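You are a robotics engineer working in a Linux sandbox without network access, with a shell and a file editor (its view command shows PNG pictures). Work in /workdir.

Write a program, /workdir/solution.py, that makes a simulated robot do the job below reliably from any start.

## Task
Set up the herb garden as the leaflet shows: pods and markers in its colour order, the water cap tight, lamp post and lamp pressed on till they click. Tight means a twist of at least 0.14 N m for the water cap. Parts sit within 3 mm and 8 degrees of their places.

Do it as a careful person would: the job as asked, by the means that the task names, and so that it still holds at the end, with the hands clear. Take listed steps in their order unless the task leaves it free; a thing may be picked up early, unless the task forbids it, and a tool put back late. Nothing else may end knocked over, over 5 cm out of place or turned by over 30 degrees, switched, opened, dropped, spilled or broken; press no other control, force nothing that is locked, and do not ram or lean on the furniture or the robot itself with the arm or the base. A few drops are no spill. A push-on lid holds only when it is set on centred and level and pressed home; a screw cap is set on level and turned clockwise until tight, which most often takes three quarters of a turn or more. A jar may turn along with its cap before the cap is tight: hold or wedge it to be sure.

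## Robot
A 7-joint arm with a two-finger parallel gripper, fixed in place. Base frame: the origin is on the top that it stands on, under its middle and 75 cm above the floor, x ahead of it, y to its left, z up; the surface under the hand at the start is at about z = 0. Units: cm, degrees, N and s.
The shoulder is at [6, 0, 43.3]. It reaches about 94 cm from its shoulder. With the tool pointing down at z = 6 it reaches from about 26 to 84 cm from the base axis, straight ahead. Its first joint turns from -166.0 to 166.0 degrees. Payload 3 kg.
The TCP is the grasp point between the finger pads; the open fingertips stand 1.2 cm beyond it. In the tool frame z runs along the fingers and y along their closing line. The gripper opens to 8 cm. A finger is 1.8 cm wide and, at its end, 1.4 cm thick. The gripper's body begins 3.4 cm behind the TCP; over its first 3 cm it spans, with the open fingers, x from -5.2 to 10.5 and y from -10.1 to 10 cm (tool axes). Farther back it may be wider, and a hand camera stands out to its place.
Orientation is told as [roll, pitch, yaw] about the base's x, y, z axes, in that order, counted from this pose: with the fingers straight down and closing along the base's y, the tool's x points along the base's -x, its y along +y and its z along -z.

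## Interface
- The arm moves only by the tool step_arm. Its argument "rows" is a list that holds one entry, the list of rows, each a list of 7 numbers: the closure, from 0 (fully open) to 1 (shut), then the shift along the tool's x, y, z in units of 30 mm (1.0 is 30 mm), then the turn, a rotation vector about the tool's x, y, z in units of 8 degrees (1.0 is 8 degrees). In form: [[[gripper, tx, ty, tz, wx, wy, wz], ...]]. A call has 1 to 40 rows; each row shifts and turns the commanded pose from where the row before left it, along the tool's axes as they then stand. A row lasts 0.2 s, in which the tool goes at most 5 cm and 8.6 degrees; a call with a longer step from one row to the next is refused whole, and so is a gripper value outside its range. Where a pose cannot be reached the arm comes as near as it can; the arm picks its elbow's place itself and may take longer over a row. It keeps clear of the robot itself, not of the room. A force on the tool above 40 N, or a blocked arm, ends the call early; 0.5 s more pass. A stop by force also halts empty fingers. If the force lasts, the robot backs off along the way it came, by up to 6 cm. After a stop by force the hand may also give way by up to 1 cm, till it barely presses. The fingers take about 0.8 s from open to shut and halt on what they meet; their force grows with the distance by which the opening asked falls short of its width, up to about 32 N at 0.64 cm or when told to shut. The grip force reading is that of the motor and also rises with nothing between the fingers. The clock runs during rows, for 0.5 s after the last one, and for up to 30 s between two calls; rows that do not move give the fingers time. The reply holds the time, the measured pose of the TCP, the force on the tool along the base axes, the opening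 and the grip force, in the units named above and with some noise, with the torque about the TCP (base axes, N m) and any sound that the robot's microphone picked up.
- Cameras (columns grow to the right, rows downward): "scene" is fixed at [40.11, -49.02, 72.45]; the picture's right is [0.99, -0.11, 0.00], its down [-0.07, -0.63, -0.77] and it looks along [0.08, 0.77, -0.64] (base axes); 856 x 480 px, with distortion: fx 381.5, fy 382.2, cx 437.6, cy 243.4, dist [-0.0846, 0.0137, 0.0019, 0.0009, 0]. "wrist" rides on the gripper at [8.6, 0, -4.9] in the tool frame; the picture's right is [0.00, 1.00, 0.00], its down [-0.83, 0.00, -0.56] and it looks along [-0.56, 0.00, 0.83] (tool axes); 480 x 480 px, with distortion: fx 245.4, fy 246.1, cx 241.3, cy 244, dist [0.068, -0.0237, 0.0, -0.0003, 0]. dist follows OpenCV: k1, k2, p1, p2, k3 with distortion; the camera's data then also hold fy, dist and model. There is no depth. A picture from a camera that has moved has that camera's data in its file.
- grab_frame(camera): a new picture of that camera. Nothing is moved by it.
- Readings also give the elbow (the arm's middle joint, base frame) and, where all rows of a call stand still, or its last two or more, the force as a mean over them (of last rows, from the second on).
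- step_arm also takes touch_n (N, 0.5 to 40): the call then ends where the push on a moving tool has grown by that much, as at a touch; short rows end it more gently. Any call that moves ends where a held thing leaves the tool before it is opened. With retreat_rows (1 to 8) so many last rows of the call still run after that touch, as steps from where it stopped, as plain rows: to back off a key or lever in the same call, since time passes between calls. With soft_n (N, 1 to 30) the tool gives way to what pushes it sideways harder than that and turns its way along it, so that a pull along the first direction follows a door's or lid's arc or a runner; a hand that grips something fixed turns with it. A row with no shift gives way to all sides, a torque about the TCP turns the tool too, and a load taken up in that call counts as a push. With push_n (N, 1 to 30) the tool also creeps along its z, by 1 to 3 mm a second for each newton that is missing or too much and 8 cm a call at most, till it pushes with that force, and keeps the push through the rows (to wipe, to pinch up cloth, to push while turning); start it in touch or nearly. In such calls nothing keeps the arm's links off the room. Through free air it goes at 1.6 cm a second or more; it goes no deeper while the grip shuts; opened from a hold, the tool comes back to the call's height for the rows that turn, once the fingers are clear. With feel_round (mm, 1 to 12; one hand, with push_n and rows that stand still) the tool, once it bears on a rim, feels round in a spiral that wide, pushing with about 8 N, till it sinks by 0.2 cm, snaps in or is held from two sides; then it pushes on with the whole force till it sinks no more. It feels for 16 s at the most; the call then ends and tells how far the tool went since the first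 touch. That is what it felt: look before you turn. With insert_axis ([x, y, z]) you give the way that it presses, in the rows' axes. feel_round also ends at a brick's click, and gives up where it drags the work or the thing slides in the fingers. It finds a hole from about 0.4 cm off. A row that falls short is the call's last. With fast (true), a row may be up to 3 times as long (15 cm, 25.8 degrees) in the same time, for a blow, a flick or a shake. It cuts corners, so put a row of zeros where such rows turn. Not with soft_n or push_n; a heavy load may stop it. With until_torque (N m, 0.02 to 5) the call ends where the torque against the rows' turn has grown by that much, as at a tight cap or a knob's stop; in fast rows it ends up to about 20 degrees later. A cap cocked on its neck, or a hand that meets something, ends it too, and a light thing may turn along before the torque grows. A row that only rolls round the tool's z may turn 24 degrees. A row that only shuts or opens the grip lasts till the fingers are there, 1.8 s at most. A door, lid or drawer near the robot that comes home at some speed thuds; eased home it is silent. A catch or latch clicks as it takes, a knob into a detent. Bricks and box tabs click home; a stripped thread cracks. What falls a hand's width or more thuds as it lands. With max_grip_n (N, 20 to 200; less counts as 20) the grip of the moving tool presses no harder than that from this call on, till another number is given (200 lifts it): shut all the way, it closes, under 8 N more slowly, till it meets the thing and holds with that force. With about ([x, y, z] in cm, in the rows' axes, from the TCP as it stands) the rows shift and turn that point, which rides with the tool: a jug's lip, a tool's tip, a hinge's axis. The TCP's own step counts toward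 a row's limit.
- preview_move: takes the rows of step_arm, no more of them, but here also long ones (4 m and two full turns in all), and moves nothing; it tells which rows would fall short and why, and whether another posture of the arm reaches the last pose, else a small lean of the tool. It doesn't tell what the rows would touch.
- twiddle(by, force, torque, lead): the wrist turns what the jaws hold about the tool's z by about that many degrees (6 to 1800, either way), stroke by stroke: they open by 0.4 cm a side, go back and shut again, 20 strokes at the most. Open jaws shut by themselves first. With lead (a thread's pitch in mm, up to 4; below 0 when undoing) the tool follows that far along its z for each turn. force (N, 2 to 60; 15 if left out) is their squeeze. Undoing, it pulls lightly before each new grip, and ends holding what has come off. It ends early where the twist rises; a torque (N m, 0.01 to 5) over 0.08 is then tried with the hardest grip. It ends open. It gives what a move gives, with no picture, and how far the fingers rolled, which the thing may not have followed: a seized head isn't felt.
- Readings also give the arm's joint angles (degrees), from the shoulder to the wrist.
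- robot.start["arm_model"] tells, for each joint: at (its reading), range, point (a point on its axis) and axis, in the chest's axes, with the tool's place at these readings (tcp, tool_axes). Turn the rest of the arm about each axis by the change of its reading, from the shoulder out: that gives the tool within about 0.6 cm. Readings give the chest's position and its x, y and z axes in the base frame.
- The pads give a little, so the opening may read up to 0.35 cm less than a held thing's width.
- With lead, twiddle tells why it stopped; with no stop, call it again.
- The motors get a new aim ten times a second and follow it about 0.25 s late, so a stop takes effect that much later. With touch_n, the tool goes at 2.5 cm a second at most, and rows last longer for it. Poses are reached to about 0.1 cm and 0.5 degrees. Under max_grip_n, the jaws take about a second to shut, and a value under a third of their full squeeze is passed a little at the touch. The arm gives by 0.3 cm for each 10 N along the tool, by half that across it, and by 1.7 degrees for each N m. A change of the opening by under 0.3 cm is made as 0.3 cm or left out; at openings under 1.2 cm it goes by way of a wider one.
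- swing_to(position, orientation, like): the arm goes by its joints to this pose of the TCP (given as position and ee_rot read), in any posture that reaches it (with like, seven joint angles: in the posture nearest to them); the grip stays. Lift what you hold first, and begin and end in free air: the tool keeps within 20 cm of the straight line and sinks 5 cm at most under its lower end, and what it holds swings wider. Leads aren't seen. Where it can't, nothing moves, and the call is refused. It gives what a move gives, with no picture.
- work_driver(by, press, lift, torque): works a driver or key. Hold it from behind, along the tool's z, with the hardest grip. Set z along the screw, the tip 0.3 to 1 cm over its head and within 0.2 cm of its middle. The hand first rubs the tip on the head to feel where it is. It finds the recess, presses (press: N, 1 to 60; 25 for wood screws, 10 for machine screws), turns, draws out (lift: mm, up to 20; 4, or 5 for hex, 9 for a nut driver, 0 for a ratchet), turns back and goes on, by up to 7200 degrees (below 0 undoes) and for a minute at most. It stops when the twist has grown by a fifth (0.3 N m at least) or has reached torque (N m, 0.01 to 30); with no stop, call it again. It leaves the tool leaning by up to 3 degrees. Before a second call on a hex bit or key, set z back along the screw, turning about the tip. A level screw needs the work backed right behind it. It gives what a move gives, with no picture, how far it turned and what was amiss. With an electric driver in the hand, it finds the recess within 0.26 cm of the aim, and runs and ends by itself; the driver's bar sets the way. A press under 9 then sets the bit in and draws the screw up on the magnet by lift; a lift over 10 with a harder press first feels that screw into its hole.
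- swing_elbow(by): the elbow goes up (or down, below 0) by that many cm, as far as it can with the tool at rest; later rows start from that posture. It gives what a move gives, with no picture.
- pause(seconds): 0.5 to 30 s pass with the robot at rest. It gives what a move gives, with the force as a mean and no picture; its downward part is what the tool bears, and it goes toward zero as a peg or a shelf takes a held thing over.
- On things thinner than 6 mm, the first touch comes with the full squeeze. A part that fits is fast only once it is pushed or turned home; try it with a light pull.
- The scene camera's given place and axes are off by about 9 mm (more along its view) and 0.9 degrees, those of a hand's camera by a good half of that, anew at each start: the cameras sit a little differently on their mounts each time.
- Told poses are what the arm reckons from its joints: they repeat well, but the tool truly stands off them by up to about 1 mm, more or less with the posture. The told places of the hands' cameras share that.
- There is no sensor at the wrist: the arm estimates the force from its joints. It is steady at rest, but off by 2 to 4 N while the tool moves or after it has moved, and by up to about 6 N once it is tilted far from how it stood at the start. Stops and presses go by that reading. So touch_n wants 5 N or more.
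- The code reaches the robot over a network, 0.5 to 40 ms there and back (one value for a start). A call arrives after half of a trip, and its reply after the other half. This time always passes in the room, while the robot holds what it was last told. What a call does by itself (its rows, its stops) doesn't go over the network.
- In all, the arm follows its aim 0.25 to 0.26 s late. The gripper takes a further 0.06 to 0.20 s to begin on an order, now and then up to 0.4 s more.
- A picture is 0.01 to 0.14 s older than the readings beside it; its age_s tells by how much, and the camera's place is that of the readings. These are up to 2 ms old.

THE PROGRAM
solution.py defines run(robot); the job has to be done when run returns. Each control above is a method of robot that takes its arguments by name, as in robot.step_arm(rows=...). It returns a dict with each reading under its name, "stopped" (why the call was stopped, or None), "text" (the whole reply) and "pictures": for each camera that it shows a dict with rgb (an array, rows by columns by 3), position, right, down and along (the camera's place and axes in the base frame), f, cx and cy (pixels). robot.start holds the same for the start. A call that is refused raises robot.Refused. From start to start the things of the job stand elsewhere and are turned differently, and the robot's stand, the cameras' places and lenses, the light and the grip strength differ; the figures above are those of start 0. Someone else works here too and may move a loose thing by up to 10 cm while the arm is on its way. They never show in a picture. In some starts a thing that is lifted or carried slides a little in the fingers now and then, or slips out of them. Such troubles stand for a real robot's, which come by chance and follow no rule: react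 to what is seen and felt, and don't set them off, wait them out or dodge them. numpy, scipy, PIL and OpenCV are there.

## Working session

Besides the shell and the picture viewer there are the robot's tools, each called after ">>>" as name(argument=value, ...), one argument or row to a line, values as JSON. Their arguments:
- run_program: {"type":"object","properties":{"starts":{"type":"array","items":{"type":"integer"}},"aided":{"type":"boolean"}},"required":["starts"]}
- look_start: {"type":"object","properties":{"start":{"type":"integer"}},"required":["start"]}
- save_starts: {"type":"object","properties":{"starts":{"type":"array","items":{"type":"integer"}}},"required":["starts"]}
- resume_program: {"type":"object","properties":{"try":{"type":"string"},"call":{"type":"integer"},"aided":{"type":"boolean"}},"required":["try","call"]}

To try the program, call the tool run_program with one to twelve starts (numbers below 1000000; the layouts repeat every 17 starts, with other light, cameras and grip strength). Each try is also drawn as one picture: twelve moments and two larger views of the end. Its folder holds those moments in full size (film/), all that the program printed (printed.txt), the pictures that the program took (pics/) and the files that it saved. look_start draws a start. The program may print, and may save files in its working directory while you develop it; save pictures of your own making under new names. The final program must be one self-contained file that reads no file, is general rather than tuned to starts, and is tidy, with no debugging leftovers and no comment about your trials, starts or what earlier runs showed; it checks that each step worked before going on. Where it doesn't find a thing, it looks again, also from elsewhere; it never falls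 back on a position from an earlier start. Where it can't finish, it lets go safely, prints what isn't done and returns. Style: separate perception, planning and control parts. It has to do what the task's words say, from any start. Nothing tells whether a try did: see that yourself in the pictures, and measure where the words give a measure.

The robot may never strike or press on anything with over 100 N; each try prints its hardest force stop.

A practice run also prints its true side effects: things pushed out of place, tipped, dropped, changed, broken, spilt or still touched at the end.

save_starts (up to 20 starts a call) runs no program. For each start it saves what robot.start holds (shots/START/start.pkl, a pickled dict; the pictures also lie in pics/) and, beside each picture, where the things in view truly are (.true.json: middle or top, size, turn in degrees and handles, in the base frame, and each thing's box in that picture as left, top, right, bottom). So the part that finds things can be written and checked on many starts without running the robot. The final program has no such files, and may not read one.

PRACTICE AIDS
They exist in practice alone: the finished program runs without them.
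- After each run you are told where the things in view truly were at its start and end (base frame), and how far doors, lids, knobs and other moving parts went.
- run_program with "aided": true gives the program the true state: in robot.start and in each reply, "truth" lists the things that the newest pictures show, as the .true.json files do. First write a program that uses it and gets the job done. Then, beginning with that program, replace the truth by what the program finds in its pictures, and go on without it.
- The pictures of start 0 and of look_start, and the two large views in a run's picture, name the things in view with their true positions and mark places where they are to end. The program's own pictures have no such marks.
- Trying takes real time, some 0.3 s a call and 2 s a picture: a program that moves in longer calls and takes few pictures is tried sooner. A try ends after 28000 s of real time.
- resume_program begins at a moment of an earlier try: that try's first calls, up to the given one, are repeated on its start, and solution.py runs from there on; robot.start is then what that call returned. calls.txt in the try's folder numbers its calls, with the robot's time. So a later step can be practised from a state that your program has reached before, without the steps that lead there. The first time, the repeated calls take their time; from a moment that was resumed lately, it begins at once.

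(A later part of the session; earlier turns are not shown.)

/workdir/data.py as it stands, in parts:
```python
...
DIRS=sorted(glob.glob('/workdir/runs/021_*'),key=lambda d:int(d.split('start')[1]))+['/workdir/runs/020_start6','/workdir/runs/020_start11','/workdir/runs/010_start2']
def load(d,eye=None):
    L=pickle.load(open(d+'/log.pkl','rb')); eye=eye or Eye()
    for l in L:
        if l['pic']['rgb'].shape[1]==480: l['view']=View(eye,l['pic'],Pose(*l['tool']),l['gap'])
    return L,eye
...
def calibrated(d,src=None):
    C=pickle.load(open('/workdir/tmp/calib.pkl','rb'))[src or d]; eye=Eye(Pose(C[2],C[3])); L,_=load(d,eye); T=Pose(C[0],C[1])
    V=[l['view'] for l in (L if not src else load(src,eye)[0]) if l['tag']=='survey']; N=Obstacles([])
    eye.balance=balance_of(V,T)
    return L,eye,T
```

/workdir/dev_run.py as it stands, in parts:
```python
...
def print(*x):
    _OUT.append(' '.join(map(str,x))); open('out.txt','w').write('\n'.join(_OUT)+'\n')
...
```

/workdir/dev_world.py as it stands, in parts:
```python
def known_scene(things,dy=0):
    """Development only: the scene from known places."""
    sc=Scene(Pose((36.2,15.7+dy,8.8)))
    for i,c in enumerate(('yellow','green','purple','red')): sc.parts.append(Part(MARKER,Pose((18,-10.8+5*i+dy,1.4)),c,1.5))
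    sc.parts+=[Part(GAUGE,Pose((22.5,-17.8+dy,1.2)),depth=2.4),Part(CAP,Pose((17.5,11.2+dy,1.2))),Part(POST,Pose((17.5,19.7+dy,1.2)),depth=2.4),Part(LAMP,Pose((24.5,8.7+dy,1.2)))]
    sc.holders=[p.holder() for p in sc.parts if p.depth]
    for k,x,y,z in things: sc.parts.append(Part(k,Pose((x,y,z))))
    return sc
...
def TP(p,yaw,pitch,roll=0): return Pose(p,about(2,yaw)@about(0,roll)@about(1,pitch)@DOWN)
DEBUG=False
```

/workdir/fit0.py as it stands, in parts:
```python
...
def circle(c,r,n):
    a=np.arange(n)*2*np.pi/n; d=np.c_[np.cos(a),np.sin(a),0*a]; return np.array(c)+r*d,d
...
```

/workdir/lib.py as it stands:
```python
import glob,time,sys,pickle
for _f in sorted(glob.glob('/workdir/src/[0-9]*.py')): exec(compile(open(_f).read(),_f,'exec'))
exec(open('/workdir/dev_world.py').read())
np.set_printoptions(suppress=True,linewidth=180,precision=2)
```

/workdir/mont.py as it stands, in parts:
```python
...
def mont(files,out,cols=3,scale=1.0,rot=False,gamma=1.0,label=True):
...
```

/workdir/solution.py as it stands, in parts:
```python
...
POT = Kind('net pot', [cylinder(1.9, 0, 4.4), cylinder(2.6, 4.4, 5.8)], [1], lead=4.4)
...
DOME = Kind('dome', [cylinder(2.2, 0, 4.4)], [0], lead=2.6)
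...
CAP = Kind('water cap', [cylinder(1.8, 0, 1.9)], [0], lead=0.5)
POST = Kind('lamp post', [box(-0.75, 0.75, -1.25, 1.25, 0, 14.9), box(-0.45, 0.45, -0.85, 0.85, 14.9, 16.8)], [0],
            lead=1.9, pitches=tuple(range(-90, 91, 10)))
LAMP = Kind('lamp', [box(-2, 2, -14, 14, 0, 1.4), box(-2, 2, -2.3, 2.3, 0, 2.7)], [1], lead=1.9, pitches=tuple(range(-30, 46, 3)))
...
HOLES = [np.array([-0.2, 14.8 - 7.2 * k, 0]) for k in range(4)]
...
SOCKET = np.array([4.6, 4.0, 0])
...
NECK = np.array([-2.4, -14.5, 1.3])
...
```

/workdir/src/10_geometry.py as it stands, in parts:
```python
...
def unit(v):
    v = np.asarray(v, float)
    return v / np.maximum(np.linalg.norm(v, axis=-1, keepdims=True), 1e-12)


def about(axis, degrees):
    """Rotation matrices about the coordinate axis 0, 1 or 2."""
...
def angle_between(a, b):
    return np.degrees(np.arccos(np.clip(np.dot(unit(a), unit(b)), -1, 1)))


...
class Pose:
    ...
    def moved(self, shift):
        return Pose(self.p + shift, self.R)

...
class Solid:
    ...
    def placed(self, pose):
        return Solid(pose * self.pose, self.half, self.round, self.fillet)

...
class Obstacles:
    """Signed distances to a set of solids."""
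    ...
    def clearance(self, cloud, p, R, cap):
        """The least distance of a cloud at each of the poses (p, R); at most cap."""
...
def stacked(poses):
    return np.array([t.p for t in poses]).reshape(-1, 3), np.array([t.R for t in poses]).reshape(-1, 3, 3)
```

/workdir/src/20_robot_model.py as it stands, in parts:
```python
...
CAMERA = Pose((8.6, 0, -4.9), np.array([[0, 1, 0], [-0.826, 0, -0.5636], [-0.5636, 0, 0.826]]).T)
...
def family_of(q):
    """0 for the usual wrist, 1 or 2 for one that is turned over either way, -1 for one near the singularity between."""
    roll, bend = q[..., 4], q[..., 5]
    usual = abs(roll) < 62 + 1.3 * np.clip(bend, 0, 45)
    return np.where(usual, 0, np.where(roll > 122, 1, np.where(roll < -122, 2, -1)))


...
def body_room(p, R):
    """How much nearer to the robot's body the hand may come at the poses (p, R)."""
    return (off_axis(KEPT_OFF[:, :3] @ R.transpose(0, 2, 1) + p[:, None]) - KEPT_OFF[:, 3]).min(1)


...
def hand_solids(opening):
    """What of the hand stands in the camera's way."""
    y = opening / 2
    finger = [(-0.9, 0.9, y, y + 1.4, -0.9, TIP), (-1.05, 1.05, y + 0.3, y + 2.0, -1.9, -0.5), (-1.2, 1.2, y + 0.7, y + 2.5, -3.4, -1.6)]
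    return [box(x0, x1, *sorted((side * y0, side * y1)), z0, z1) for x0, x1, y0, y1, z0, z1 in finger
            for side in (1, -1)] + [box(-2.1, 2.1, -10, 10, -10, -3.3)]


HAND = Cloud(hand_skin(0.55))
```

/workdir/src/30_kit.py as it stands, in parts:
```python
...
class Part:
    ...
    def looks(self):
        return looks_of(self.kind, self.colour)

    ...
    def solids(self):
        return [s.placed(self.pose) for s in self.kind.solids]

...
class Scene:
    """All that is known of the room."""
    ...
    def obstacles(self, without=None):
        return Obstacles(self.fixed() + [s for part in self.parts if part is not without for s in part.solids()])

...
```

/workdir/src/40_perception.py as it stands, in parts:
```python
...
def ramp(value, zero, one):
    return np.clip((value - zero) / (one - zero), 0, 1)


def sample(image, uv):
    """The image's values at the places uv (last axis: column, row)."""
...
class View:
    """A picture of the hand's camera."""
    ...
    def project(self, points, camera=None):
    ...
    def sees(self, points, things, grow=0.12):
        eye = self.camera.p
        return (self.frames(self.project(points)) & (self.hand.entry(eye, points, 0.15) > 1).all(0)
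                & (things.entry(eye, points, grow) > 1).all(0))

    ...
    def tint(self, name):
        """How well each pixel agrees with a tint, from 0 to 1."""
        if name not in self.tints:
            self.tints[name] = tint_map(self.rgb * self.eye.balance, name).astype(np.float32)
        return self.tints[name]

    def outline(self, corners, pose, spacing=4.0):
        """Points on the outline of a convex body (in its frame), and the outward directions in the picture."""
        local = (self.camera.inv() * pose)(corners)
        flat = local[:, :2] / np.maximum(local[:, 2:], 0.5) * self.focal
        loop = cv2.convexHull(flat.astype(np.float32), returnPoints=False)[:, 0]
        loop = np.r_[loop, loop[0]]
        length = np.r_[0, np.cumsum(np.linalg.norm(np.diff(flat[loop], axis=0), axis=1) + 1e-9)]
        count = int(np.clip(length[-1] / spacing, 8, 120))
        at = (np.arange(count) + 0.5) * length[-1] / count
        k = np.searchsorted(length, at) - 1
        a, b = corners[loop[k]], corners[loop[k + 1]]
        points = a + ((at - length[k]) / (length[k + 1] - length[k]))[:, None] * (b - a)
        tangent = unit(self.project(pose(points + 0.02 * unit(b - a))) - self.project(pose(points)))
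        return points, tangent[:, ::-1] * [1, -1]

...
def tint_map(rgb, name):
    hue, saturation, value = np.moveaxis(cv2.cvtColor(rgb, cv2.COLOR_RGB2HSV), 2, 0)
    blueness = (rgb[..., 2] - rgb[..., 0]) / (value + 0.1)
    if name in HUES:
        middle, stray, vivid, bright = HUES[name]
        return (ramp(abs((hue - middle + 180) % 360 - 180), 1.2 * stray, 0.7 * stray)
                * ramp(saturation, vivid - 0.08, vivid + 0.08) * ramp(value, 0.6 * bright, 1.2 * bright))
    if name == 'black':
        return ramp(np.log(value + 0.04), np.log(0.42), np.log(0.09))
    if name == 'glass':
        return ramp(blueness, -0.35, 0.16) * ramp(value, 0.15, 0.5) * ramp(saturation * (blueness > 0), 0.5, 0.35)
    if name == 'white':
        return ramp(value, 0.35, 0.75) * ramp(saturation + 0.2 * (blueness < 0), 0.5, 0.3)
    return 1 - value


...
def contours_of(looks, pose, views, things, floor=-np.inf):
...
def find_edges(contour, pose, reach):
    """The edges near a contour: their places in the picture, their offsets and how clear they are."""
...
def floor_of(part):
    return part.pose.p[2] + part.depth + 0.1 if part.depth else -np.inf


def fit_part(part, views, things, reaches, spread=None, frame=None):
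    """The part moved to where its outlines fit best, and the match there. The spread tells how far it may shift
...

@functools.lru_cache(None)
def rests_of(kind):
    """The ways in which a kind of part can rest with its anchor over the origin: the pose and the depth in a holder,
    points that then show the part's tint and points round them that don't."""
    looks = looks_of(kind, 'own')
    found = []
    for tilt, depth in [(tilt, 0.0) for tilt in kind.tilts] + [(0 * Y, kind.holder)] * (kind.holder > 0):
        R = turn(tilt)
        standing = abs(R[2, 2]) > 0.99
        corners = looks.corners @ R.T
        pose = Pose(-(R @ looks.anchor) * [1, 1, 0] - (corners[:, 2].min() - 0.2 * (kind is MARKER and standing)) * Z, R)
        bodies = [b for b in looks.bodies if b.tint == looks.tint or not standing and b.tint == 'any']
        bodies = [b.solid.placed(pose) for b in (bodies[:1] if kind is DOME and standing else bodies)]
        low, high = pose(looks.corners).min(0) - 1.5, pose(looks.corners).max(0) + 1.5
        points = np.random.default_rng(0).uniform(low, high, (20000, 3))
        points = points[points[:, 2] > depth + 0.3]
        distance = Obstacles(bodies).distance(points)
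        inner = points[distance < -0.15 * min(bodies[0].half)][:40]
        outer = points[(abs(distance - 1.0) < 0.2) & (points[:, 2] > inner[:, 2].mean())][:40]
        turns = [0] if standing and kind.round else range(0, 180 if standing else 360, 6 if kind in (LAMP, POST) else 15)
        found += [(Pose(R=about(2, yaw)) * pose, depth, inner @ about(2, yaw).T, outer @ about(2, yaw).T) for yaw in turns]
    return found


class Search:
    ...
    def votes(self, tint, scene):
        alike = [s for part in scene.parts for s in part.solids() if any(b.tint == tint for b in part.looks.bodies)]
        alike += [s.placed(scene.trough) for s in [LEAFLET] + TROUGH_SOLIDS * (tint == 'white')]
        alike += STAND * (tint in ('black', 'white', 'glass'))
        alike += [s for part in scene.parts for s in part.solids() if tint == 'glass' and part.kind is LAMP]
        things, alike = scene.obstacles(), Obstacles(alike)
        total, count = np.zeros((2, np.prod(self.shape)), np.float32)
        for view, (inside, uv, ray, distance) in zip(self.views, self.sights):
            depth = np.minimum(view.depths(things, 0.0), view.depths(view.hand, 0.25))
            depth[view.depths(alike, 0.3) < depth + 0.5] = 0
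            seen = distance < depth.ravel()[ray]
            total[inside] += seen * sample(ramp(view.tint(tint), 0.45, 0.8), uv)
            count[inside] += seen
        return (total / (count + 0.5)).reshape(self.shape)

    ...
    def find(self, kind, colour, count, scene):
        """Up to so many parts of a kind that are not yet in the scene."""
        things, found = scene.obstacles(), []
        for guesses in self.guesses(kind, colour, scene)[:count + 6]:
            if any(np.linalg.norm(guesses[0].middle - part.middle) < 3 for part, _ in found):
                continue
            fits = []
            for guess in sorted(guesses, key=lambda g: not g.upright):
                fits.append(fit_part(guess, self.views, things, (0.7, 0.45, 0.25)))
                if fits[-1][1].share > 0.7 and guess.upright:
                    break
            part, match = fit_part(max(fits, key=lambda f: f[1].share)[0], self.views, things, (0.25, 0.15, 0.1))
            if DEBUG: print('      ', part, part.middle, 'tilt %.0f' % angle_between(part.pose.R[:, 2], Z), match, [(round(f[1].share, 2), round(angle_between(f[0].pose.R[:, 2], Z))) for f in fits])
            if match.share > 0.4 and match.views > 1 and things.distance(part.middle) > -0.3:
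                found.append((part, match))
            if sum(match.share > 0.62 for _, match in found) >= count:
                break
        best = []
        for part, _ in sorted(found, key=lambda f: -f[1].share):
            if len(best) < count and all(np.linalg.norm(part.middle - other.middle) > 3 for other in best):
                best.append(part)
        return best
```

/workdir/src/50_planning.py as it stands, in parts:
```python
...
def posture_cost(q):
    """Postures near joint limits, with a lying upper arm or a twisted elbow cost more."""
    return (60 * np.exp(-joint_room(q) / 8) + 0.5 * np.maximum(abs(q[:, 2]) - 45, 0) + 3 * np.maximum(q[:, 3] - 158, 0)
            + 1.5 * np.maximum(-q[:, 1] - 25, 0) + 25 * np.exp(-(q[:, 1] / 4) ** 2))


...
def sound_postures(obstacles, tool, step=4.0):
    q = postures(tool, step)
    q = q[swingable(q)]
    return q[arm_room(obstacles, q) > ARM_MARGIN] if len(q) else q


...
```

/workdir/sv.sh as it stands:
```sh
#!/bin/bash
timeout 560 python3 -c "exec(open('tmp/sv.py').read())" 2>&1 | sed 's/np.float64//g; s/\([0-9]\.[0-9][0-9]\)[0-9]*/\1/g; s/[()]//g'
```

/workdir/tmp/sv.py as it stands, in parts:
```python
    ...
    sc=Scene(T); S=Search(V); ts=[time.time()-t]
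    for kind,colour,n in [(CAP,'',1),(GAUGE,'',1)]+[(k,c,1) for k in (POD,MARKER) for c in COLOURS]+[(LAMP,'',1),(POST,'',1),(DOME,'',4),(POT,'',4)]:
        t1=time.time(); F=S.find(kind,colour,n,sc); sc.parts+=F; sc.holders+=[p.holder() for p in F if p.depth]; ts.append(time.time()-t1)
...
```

```bash
cd /workdir; cat > tmp/r.py <<'E'
exec(open('data.py').read())
L,eye=load(DIRS[0]); pic=dict(L[1]['pic']); pic['rgb']=np.zeros((480,480,3),np.uint8)
sc=known_scene([],2.5); sc.parts=[]; O=sc.obstacles(); T=sc.trough
def pts(x0,x1,y0,y1,z,s=5): return np.array([[x,y+2.5,z] for x in np.arange(x0,x1+.1,s) for y in np.arange(y0,y1+.1,s)])
G=[(pts(4,44,37,57,4),1),(pts(5,25,25,32,5),1),(pts(22,52,-28,-8,4),1),(pts(17.5,24.5,-18,22,4,6.9),1.2),(pts(17.5,17.5,19.7,19.7,18.2),8),(pts(22.5,22.5,-17.8,-17.8,11.3),3),(T(np.array(HOLES+[NECK,SOCKET]))+.3*Z,1.5)]
P=np.vstack([g[0] for g in G]); W=np.concatenate([np.full(len(g[0]),g[1]) for g in G])
v=View(eye,pic,Pose(),8.0)
def sight(t):
    v.told=t*CAMERA; v.hand=Obstacles([s.placed(t) for s in hand_solids(8.0)])
    uv=v.project(P); d=P-v.told.p; r=np.linalg.norm(d,axis=1)
    return (v.sees(P,O,0)&((uv>25)&(uv<425)).all(1)&(uv[:,0]>30))*np.clip((50-r)/15,0,1),unit(d)
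C=[]
for x,y,z,yaw,pitch in itertools.product((26,32,38,44),range(-16,55,7),(26,32),range(-75,121,15),(15,30)):
    t=TP((x,y,z),yaw,pitch); az=np.degrees(np.arctan2(y,x-6))
    if abs(yaw-az)>80 or body_room(*stacked([t]))[0]<3: continue
    C.append(((x,y,z,yaw,pitch),t)+sight(t))
print(len(C))
S=np.array([c[2] for c in C]); D=np.array([c[3] for c in C])
fix=[((38,15,30,0,30),),((40,5,22,0,15),)]; ch=[(f[0],None)+sight(TP(f[0][:3],*f[0][3:])) for f in fix]
def gain(ch):
    n=np.zeros(len(P))
    for i,c in enumerate(ch):
        new=np.min([np.where(o[2]>0,np.clip(np.degrees(np.arccos(np.clip((c[3]*o[3]).sum(1),-1,1)))/15,0,1),1) for o in ch[:i]]+[np.ones(len(P))],0); n+=c[2]*new
    nov=np.min([np.where(o[2]>0,np.clip(np.degrees(np.arccos(np.clip((D*o[3]).sum(2),-1,1)))/15,0,1),1) for o in ch],0)
    return n,((1-np.exp(-(n+S*nov)/1.8))*W).sum(1)
bad=set()
def choose(ch):
    g=gain(ch)[1]
    for k in np.argsort(-g):
        if k in bad: continue
        q=sound_postures(O,C[k][1]); q=q[family_of(q)==0]
        if len(q) and posture_cost(q).min()<12 and O.clearance(HAND,*stacked([C[k][1]]),6)[0]>4: return C[k]
        bad.add(k)
for i in range(7): ch.append(choose(ch))
for it in range(2):
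    for i in range(2,9): ch[i]=choose(ch[:i]+ch[i+1:])
n=gain(ch)[0]; print([c[0] for c in ch]); k=0
for g in G: print(n[k:k+len(g[0])].round(1)); k+=len(g[0])
E
timeout 500 python3 -c "exec(open('tmp/r.py').read())"
```

```text
1768
[(38, 15, 30, 0, 30), (40, 5, 22, 0, 15), (26, 40, 26, 30, 30), (38, -2, 26, 60, 30), (26, 47, 26, 0, 30), (32, -16, 26, 0, 30), (26, 33, 26, 90, 15), (44, -16, 26, 15, 30), (32, 54, 26, -15, 30)]
[3.2 3.2 2.6 1.7 0.9 3.6 3.6 2.9 2.8 1.9 3.9 3.9 3.7 3.5 2.3 4.  4.  3.8 3.6 3.  4.  4.  3.8 3.6 2.4 4.5 4.  3.8 3.6 2.4 4.  4.  3.8 3.4 2.  2.9 3.8 3.5 3.1 1.3 3.2 3.2 2.4 1.7
 1.6]
[1.7 1.9 3.3 3.2 3.6 3.5 3.8 4.4 3.8 4.6]
[1.9 2.9 3.  3.3 3.4 2.9 3.  3.  3.8 4.2 2.9 3.  3.  3.8 4.2 2.9 3.  4.  3.8 4.2 2.9 3.  4.  3.9 4.2 2.6 2.8 3.9 3.8 3.8 2.3 2.5 3.5 2.7 3.6]
[2.7 3.1 3.2 2.3 1.5 2.7 3.  4.  4.3 3.7 3.4 4.3]
[2.]
[3.]
[2. 3. 3. 3. 3. 2.]
```

```bash
cd /workdir; python3 - <<'E'
s=open('/workdir/src/40_perception.py').read()
a=s.index("        bodies = [b for b in looks.bodies if b.tint == looks.tint or"); b=s.index("        turns = [0] if standing")
s=s[:a]+'''        bodies = [b for b in looks.bodies if b.tint == looks.tint or not standing and b.tint == 'any']
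        bodies = bodies[:1] if kind is DOME and standing else bodies
        corners = pose(np.vstack([b.corners for b in bodies]))
        points = np.random.default_rng(0).uniform(corners.min(0) - 1.5, corners.max(0) + 1.5, (20000, 3))
        points = points[points[:, 2] > depth]
        distance = Obstacles([b.solid.placed(pose) for b in bodies]).distance(points)
        inner = points[distance < 0.15 + 0.3 * distance.min()][:40]
        outer = points[(abs(distance - 1.0) < 0.2) & (points[:, 2] > inner[:, 2].mean())][:40]
'''+s[b:]
s=s.replace('''        alike = [s for part in scene.parts for s in part.solids() if any(b.tint == tint for b in part.looks.bodies)]
''','''        tints = {'white', 'glass'} if tint in ('white', 'glass') else {tint}
        alike = [s for part in scene.parts for s in part.solids() if any(b.tint in tints for b in part.looks.bodies)]
''')
s=s.replace('''        alike += [s for part in scene.parts for s in part.solids() if tint == 'glass' and part.kind is LAMP]
''','')
s=s.replace("TROUGH_SOLIDS * (tint == 'white')","TROUGH_SOLIDS * (tint in ('white', 'glass'))")
open('/workdir/src/40_perception.py','w').write(s)
E
sed -i "s/\[(LAMP,'',1),(POST,'',1),(DOME,'',4),(POT,'',4)\]/[(LAMP,'',1),(DOME,'',4),(POST,'',1),(POT,'',4)]/" tmp/sv.py
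(S="0 1 3 4 9 10 13" ./sv.sh > tmp/a.txt &  S="14 15 22 24 33 11 2" ./sv.sh > tmp/b.txt; wait); cat tmp/a.txt tmp/b.txt
```

```text
   MISSING net pot  3
   OFF water cap [17.72 11.25  2.15] [ 0.23  0.15 -0.  ] 0 0 0.0
   OFF lamp [24.58  9.7   2.55] [ 0.09  1.09 -0.  ] 0 0 0.0
   OFF lamp post [18.04 19.93  9.6 ] [ 0.56  0.32 -0.  ] 0 0 76.0
   OFF net pot [24.92 49.42  4.1 ] [-0.47  0.8  -0.  ] 180 0 0.0
1_start0 21s {'water cap': 0.27, 'float gauge': 0.18, 'pod': 0.13, 'marker': 0.16, 'lamp': 1.1, 'dome': 0.18, 'lamp post': 0.64, 'net pot': 0.92} 
   MISSING lamp post  0
   OFF water cap [17.63 11.23  2.15] [0.21 0.17 0.  ] 0 0 0.0
   OFF lamp [24.53  9.67  2.55] [0.1  1.12 0.  ] 0 0 0.1
1_start1 16s {'water cap': 0.27, 'float gauge': 0.17, 'pod': 0.12, 'marker': 0.16, 'lamp': 1.12, 'dome': 0.21, 'net pot': 0.06} 
   MISSING dome  3
   MISSING lamp post  0
1_start3 11s {'water cap': 0.25, 'float gauge': 0.19, 'pod': 0.07, 'marker': 0.13, 'lamp': 0.08, 'dome': 0.17, 'net pot': 0.07} 
   MISSING dome  2
   OFF lamp post [ 28.41 -18.78   0.23] [ 10.95 -43.51  -9.37] 87 0 -1.4
   OFF net pot [13.87 51.36  4.1 ] [-0.69  0.62 -0.  ] 180 0 0.0
1_start4 14s {'water cap': 0.23, 'float gauge': 0.09, 'pod': 0.06, 'marker': 0.12, 'lamp': 0.09, 'dome': 0.15, 'lamp post': 45.83, 'net pot': 0.93} 
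   MISSING dome  3
   MISSING lamp post  0
   OFF net pot [11.3  38.03  2.27] [ 1.33 -1.17 -0.13] 81 82 76.3
1_start9 23s {'water cap': 0.2, 'float gauge': 0.2, 'pod': 0.11, 'marker': 0.14, 'lamp': 0.07, 'dome': 0.17, 'net pot': 1.77} 
   MISSING net pot  3
   OFF lamp [24.6   9.48  2.55] [ 0.04  0.88 -0.  ] 0 0 0.1
_start10 16s {'water cap': 0.18, 'float gauge': 0.11, 'pod': 0.18, 'marker': 0.09, 'lamp': 0.88, 'dome': 0.14, 'lamp post': 0.14, 'net pot': 0.13} 
   OFF water cap [17.71 16.17  2.15] [ 0.22  0.15 -0.  ] 0 0 0.0
   OFF lamp [24.59 13.14  2.55] [ 0.1  -0.37 -0.  ] 0 0 0.1
   OFF lamp post [17.41 24.7   9.6 ] [-0.07  0.18 -0.  ] 0 0 -51.3
   OFF net pot [11.97 48.27  4.1 ] [ 0.98 -0.36  1.2 ] 0 0 0.0
_start13 12s {'water cap': 0.27, 'float gauge': 0.14, 'pod': 0.14, 'marker': 0.16, 'lamp': 0.38, 'dome': 0.16, 'lamp post': 0.2, 'net pot': 1.59} 
   MISSING lamp post  0
   MISSING net pot  3
   dome axis [ 0.01 -1.    0.05]
_start14 15s {'water cap': 0.23, 'float gauge': 0.17, 'pod': 0.08, 'marker': 0.11, 'lamp': 0.07, 'dome': 0.17, 'net pot': 0.06} 
   MISSING lamp post  0
   MISSING net pot  3
   OFF water cap [17.77 11.36  2.15] [ 0.2   0.16 -0.  ] 0 0 0.0
_start15 14s {'water cap': 0.26, 'float gauge': 0.14, 'pod': 0.22, 'marker': 0.15, 'lamp': 0.1, 'dome': 0.11, 'net pot': 0.1} 
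   MISSING dome  3
   MISSING net pot  3
   OFF lamp post [17.68 24.68  9.6 ] [ 0.12 -0.02 -0.  ] 0 0 9.2
_start22 17s {'water cap': 0.24, 'float gauge': 0.09, 'pod': 0.12, 'marker': 0.1, 'lamp': 0.15, 'dome': 0.14, 'lamp post': 0.12, 'net pot': 0.07} 
   MISSING dome  3
   OFF lamp post [17.87 19.96  9.6 ] [0.43 0.33 0.  ] 0 0 40.1
_start24 19s {'water cap': 0.23, 'float gauge': 0.17, 'pod': 0.14, 'marker': 0.14, 'lamp': 0.09, 'dome': 0.17, 'lamp post': 0.54, 'net pot': 0.1} 
   MISSING dome  3
   MISSING lamp post  0
   OFF net pot [31.36 50.02  4.1 ] [ 0.43  0.78 -0.  ] 180 0 0.0
_start33 19s {'water cap': 0.22, 'float gauge': 0.12, 'pod': 0.06, 'marker': 0.1, 'lamp': 0.08, 'dome': 0.17, 'net pot': 0.89} 
   MISSING float gauge  0
   MISSING dome  3
   MISSING lamp post  0
   MISSING net pot  3
   OFF lamp [24.6   9.21  2.55] [ 0.09  0.52 -0.01] 0 0 0.1
   OFF net pot [27.63 40.84  3.83] [ 0.01  0.22 -0.28] 87 0 83.3
_start11 16s {'water cap': 0.23, 'pod': 0.08, 'marker': 0.12, 'lamp': 0.53, 'dome': 0.17, 'net pot': 0.36} 
   MISSING float gauge  0
   MISSING dome  3
   MISSING net pot  3
   OFF lamp [24.58  8.07  2.55] [ 0.06 -0.59 -0.  ] 0 0 0.1
   OFF lamp post [17.26 19.94  9.6 ] [-0.26  0.28 -0.  ] 0 0 -24.9
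   OFF net pot [13.19 36.69  2.9 ] [-0.73  0.7  -1.2 ] 0 0 0.0
0_start2 14s {'water cap': 0.2, 'pod': 0.22, 'marker': 0.15, 'lamp': 0.6, 'dome': 0.16, 'lamp post': 0.38, 'net pot': 1.57} 
```

```bash
cd /workdir; python3 - <<'E'
s=open('/workdir/src/40_perception.py').read()
s=s.replace('''    def outline(self, corners''','''    def slopes(self, name):
        """The gradient of a tint's picture."""
        if (name, 'slopes') not in self.tints:
            self.tints[name, 'slopes'] = np.dstack(np.gradient(cv2.GaussianBlur(self.tint(name), (0, 0), 0.8))[::-1])
        return self.tints[name, 'slopes']

    def outline(self, corners''')
s=s.replace('''@functools.lru_cache(None)
def rests_of''','''def sweep(part, views, things, reach, step=0.15):
    """The part slid over its top to where its outlines lie best on edges, and the share of them that then do."""
    line = np.arange(-int(reach / step), int(reach / step) + 1) * step
    shifts = np.stack(np.meshgrid(line, line), -1).reshape(-1, 2).astype(np.float32)
    score, total = np.zeros(len(shifts)), 8.0
    for c in contours_of(part.looks, part.pose, views, things, floor_of(part)):
        every = 1 + len(c.points) // 40
        points, normals = part.pose(c.points[::every]), c.normals[::every].astype(np.float32)
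        uv = c.view.project(points)
        rates = np.array([(c.view.project(points + axis) - c.view.project(points - axis)).ravel() / 2 for axis in (X, Y)])
        slopes = sample(c.view.slopes(c.body.tint), uv + (shifts @ rates).reshape(len(shifts), -1, 2))
        fall = -(slopes[..., 0] * normals[:, 0] + slopes[..., 1] * normals[:, 1])
        evidence = np.tanh(abs(fall) / 0.03) if c.body.tint == 'any' else np.tanh(np.maximum(fall, -0.02) / 0.07)
        score += every * c.body.weight * evidence.sum(1)
        total += every * c.body.weight * len(points)
    best = (score / total - 0.01 * (shifts ** 2).sum(1) / reach ** 2).argmax()
    return replace(part, pose=part.pose.moved(np.r_[shifts[best], 0])), score[best] / total


@functools.lru_cache(None)
def rests_of''')
a=s.index("            fits = []\n"); b=s.index("            if DEBUG")
s=s[:a]+'''            swept = sorted((sweep(guess, self.views, things, 2.2) for guess in guesses), key=lambda f: -f[1])
            fits = [fit_part(part, self.views, things, (0.5, 0.3, 0.2, 0.1)) for part, score in swept[:3] if score > 0.7 * swept[0][1]]
            if not fits:
                continue
            part, match = max(fits, key=lambda f: f[1].share + 0.05 * f[0].upright)
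'''+s[b:]
s=s.replace("[(round(f[1].share, 2), round(angle_between(f[0].pose.R[:, 2], Z))) for f in fits]","[(round(f[1], 2), round(angle_between(f[0].pose.R[:, 2], Z))) for f in swept[:5]]")
s=s.replace("    return 1 - value\n","    return 1 - np.sqrt(value) if name == 'any' else 1 - value\n")
open('/workdir/src/40_perception.py','w').write(s)
E
(D=1 S="4" ./sv.sh > tmp/a.txt &  D=1 S="0" ./sv.sh > tmp/b.txt; wait); cat tmp/a.txt tmp/b.txt | grep -v "marker \[\|pod \["
```

```text
       water cap [17.62 16.4   2.15] tilt 0 Matchshare=0.75, hits=70.36, views=5 [0.88, 0, 0.88, 180, 0.6, 90, 0.55, 90, 0.51, 90]
       float gauge [ 22.49 -12.69   6.2 ] tilt 0 Matchshare=0.92, hits=65.66, views=4 [0.89, 0, 0.1, 90]
       lamp [24.52 13.85  2.55] tilt 0 Matchshare=0.82, hits=479.23, views=9 [0.87, 0, 0.51, 180, 0.41, 90, 0.39, 90, 0.38, 0]
       dome [31.7  -8.21  3.4 ] tilt 0 Matchshare=0.89, hits=223.17, views=6 [0.92, 0, 0.52, 90, 0.44, 90, 0.38, 90, 0.26, 180]
       dome [39.53 -5.81  3.4 ] tilt 0 Matchshare=0.90, hits=219.65, views=6 [0.92, 0, 0.52, 90, 0.47, 90, 0.46, 180, 0.36, 90]
   MISSING dome  2
       lamp post [ 35.69 -16.54   9.6 ] tilt 0 Matchshare=0.36, hits=76.87, views=2 [0.43, 0, 0.41, 0, 0.39, 90, 0.34, 0, 0.29, 90]
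       lamp post [22.99 56.13  9.6 ] tilt 0 Matchshare=0.11, hits=17.66, views=0 [0.21, 0, 0.18, 0, 0.17, 0]
       lamp post [ 34.84 -23.45   0.75] tilt 90 Matchshare=0.39, hits=31.45, views=2 [0.44, 90, 0.41, 90, 0.39, 90, 0.39, 0, 0.37, 90]
       lamp post [17.21 24.91  9.6 ] tilt 0 Matchshare=0.56, hits=191.20, views=5 [0.53, 0, 0.52, 0, 0.49, 0]
       lamp post [ 28.37 -18.72   0.45] tilt 88 Matchshare=0.58, hits=84.62, views=4 [0.61, 90, 0.43, 90, 0.41, 90, 0.41, 90, 0.4, 90]
       lamp post [ 37.54 -18.35   0.4 ] tilt 88 Matchshare=0.33, hits=57.87, views=0 [0.43, 90, 0.39, 90, 0.37, 90, 0.31, 90, 0.29, 90]
       lamp post [34.36 -6.12  9.6 ] tilt 0 Matchshare=0.16, hits=66.07, views=0 [0.28, 0, 0.27, 0, 0.22, 90, 0.22, 0]
       net pot [39.43 54.29  4.1 ] tilt 0 Matchshare=0.89, hits=82.20, views=3 [0.87, 0, 0.53, 180, 0.45, 83, 0.44, 83, 0.32, 83]
       net pot [30.94 54.29  4.1 ] tilt 0 Matchshare=0.86, hits=80.66, views=3 [0.81, 0, 0.61, 180, 0.48, 83, 0.42, 83, 0.4, 83]
       net pot [14.55 50.78  4.1 ] tilt 0 Matchshare=0.91, hits=77.61, views=3 [0.82, 0, 0.79, 0, 0.52, 83, 0.49, 180, 0.47, 83]
       net pot [36.33 47.29  4.1 ] tilt 0 Matchshare=0.68, hits=67.33, views=3 [0.69, 0, 0.52, 180, 0.42, 83, 0.35, 83, 0.34, 83]
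   OFF lamp post [ 28.37 -18.72   0.45] [ 10.9  -43.45  -9.15] 88 0 -1.4
1_start4 20s {'water cap': 0.23, 'float gauge': 0.08, 'pod': 0.07, 'marker': 0.12, 'lamp': 0.14, 'dome': 0.15, 'lamp post': 45.72, 'net pot': 0.06} [3.3 0.5 0.3 0.6 0.6 0.5 0.6 0.4 0.5 0.6 0.6 2.4 1.6 4.7 2.4]
       water cap [17.7  11.27  2.15] tilt 0 Matchshare=0.59, hits=58.24, views=4 [0.81, 0, 0.81, 180, 0.53, 90, 0.52, 90, 0.49, 90]
       float gauge [ 22.54 -17.72   6.2 ] tilt 0 Matchshare=0.90, hits=48.12, views=2 [0.85, 0, 0.26, 90, 0.26, 90]
       lamp [24.58  8.55  2.55] tilt 0 Matchshare=0.79, hits=444.22, views=9 [0.84, 0, 0.49, 90, 0.48, 180, 0.48, 90, 0.39, 0]
       dome [32.63 -7.91  3.4 ] tilt 0 Matchshare=0.91, hits=210.43, views=6 [0.95, 0, 0.54, 90, 0.46, 90, 0.44, 180, 0.36, 90]
       dome [39.47 -9.53  3.4 ] tilt 0 Matchshare=0.91, hits=190.92, views=5 [0.91, 0, 0.51, 90, 0.49, 90, 0.36, 90, 0.28, 180]
       dome [ 41.04 -17.91   3.4 ] tilt 0 Matchshare=0.86, hits=117.85, views=5 [0.83, 0, 0.45, 180, 0.39, 90, 0.36, 90, 0.23, 90]
       dome [ 31.71 -22.11   3.4 ] tilt 0 Matchshare=0.94, hits=81.35, views=2 [0.89, 0, 0.71, 0, 0.53, 90, 0.48, 180, 0.48, 180]
       lamp post [25.12 50.01  9.6 ] tilt 0 Matchshare=0.17, hits=28.37, views=0 [0.31, 0, 0.3, 0, 0.25, 0, 0.21, 90, 0.16, 90]
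       lamp post [21.92 61.61  1.72] tilt 89 Matchshare=0.16, hits=29.67, views=0 [0.25, 90, 0.25, 90, 0.16, 90, 0.15, 90, 0.15, 0]
       lamp post [25.77 51.32  9.6 ] tilt 0 Matchshare=0.20, hits=30.23, views=0 [0.31, 0, 0.3, 0, 0.26, 0, 0.24, 90, 0.22, 90]
       lamp post [17.95 58.83  1.26] tilt 90 Matchshare=0.06, hits=8.48, views=0 [0.15, 90, 0.13, 90, 0.13, 90, 0.11, 90, 0.11, 90]
       lamp post [17.68 19.67  9.6 ] tilt 0 Matchshare=0.64, hits=181.80, views=6 [0.67, 0, 0.62, 0, 0.54, 0]
       net pot [39.46 49.17  4.1 ] tilt 0 Matchshare=0.87, hits=82.28, views=3 [0.83, 0, 0.57, 180, 0.56, 83, 0.45, 83, 0.3, 83]
       net pot [25.39 48.65  4.1 ] tilt 0 Matchshare=0.82, hits=79.28, views=3 [0.77, 0, 0.56, 180, 0.48, 83, 0.38, 83, 0.32, 83]
       net pot [35.38 40.75  4.1 ] tilt 0 Matchshare=0.90, hits=143.33, views=5 [0.85, 0, 0.46, 83, 0.46, 180, 0.36, 83, 0.35, 83]
       net pot [ 6.65 41.73  2.39] tilt 84 Matchshare=0.45, hits=58.11, views=1 [0.53, 83, 0.47, 83, 0.37, 180, 0.36, 83, 0.29, 0]
       net pot [ 8.12 40.77  2.3 ] tilt 82 Matchshare=0.34, hits=49.41, views=1 [0.47, 83, 0.47, 83, 0.41, 180, 0.35, 83, 0.27, 0]
   MISSING net pot  3
   OFF water cap [17.7  11.27  2.15] [ 0.22  0.16 -0.  ] 0 0 0.0
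   OFF lamp post [17.68 19.67  9.6 ] [ 0.19  0.07 -0.  ] 0 0 17.4
1_start0 20s {'water cap': 0.27, 'float gauge': 0.19, 'pod': 0.13, 'marker': 0.16, 'lamp': 0.11, 'dome': 0.18, 'lamp post': 0.2, 'net pot': 0.05} [3.4 0.5 0.4 0.7 0.7 0.6 0.7 0.5 0.5 0.6 0.6 3.  1.7 3.  3. ]
```

```bash
cd /workdir; cat >> data.py <<'E'
def crops(part,views,things,size=220,n=7,r=None,over=True):
    ims=[]
    for v in views:
        c=part.middle; C=contours_of(part.looks,part.pose,[v],things,floor_of(part))
        if sum(len(k.points) for k in C)<12: continue
        uv=np.vstack([v.project(part.pose(k.points)) for k in C]); u=(uv.min(0)+uv.max(0))/2; z=size/(np.ptp(uv,axis=0).max()*1.25+10)
        M=np.array([[z,0,size/2-z*u[0]],[0,z,size/2-z*u[1]]]); im=cv2.warpAffine((v.rgb[...,::-1]**.75*255).astype(np.uint8),M,(size,size),flags=cv2.INTER_CUBIC)
        for k in C if over else []:
            t,o,cl,px=find_edges(k,part.pose,0.1)
            for p,g in zip(v.project(part.pose(k.points)),cl*ramp(abs(o)/px,1.1,.5)): cv2.circle(im,tuple(((p-u)*z+size/2).round().astype(int)),1,(0,255,0) if g>.5 else (0,0,255),-1)
        ims.append(im)
    return (ims+[np.zeros((size,size,3),np.uint8)]*n)[:n]
def D(s): return [d for d in DIRS if d.split('start')[1]==str(s)][0]
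E
cat > tmp/r.py <<'E'
exec(open('data.py').read())
L,eye,T=calibrated(D(0)); V=[l['view'] for l in L[1:]]; sc=Scene(T); O=sc.obstacles(); o=(T.p-[36.2,15.68,8.8])
ims=crops(Part(POST,Pose(np.array([17.5,19.7,1.2])+o),depth=2.4),V,O,260,6)
ims+=crops(Part(CAP,Pose(np.array([17.5,11.2,1.2])+o)),V,O,260,6)
best=[]
for yaw in range(0,360,20):
    p=Part(POT,Pose(R=about(2,yaw)@about(1,83))); p.pose.p=np.array([6.6,42.5,2.35])+o-p.middle
    best.append(fit_part(p,V,O,(.5,.3,.2,.1)))
p,m=max(best,key=lambda f:f[1].share); print(p.middle,m)
ims+=crops(p,V,O,260,6)
L=load('runs/019_start2',calibrated(D(2))[1])[0]
ims+=crops(Part(POST,Pose((17.5,19.7,1.2)),depth=2.4),[L[i]['view'] for i in (0,9,10)],O,260,3)
ims+=crops(Part(CAP,Pose((17.5,11.2,1.2))),[L[i]['view'] for i in (0,)],O,260,1)
ims+=crops(Part(POST,Pose((40.8,19.7,5.83)),depth=2.9),[L[i]['view'] for i in (14,15,16,19,23)],O,260,2)
mont(ims,'tmp/m.png',6)
E
timeout 300 python3 -c "exec(open('tmp/r.py').read())"
```

```text
[ 6.62 42.56  2.3 ] Match(share=np.float64(0.7099553195301314), hits=np.float64(159.02999157474943), views=6)
```

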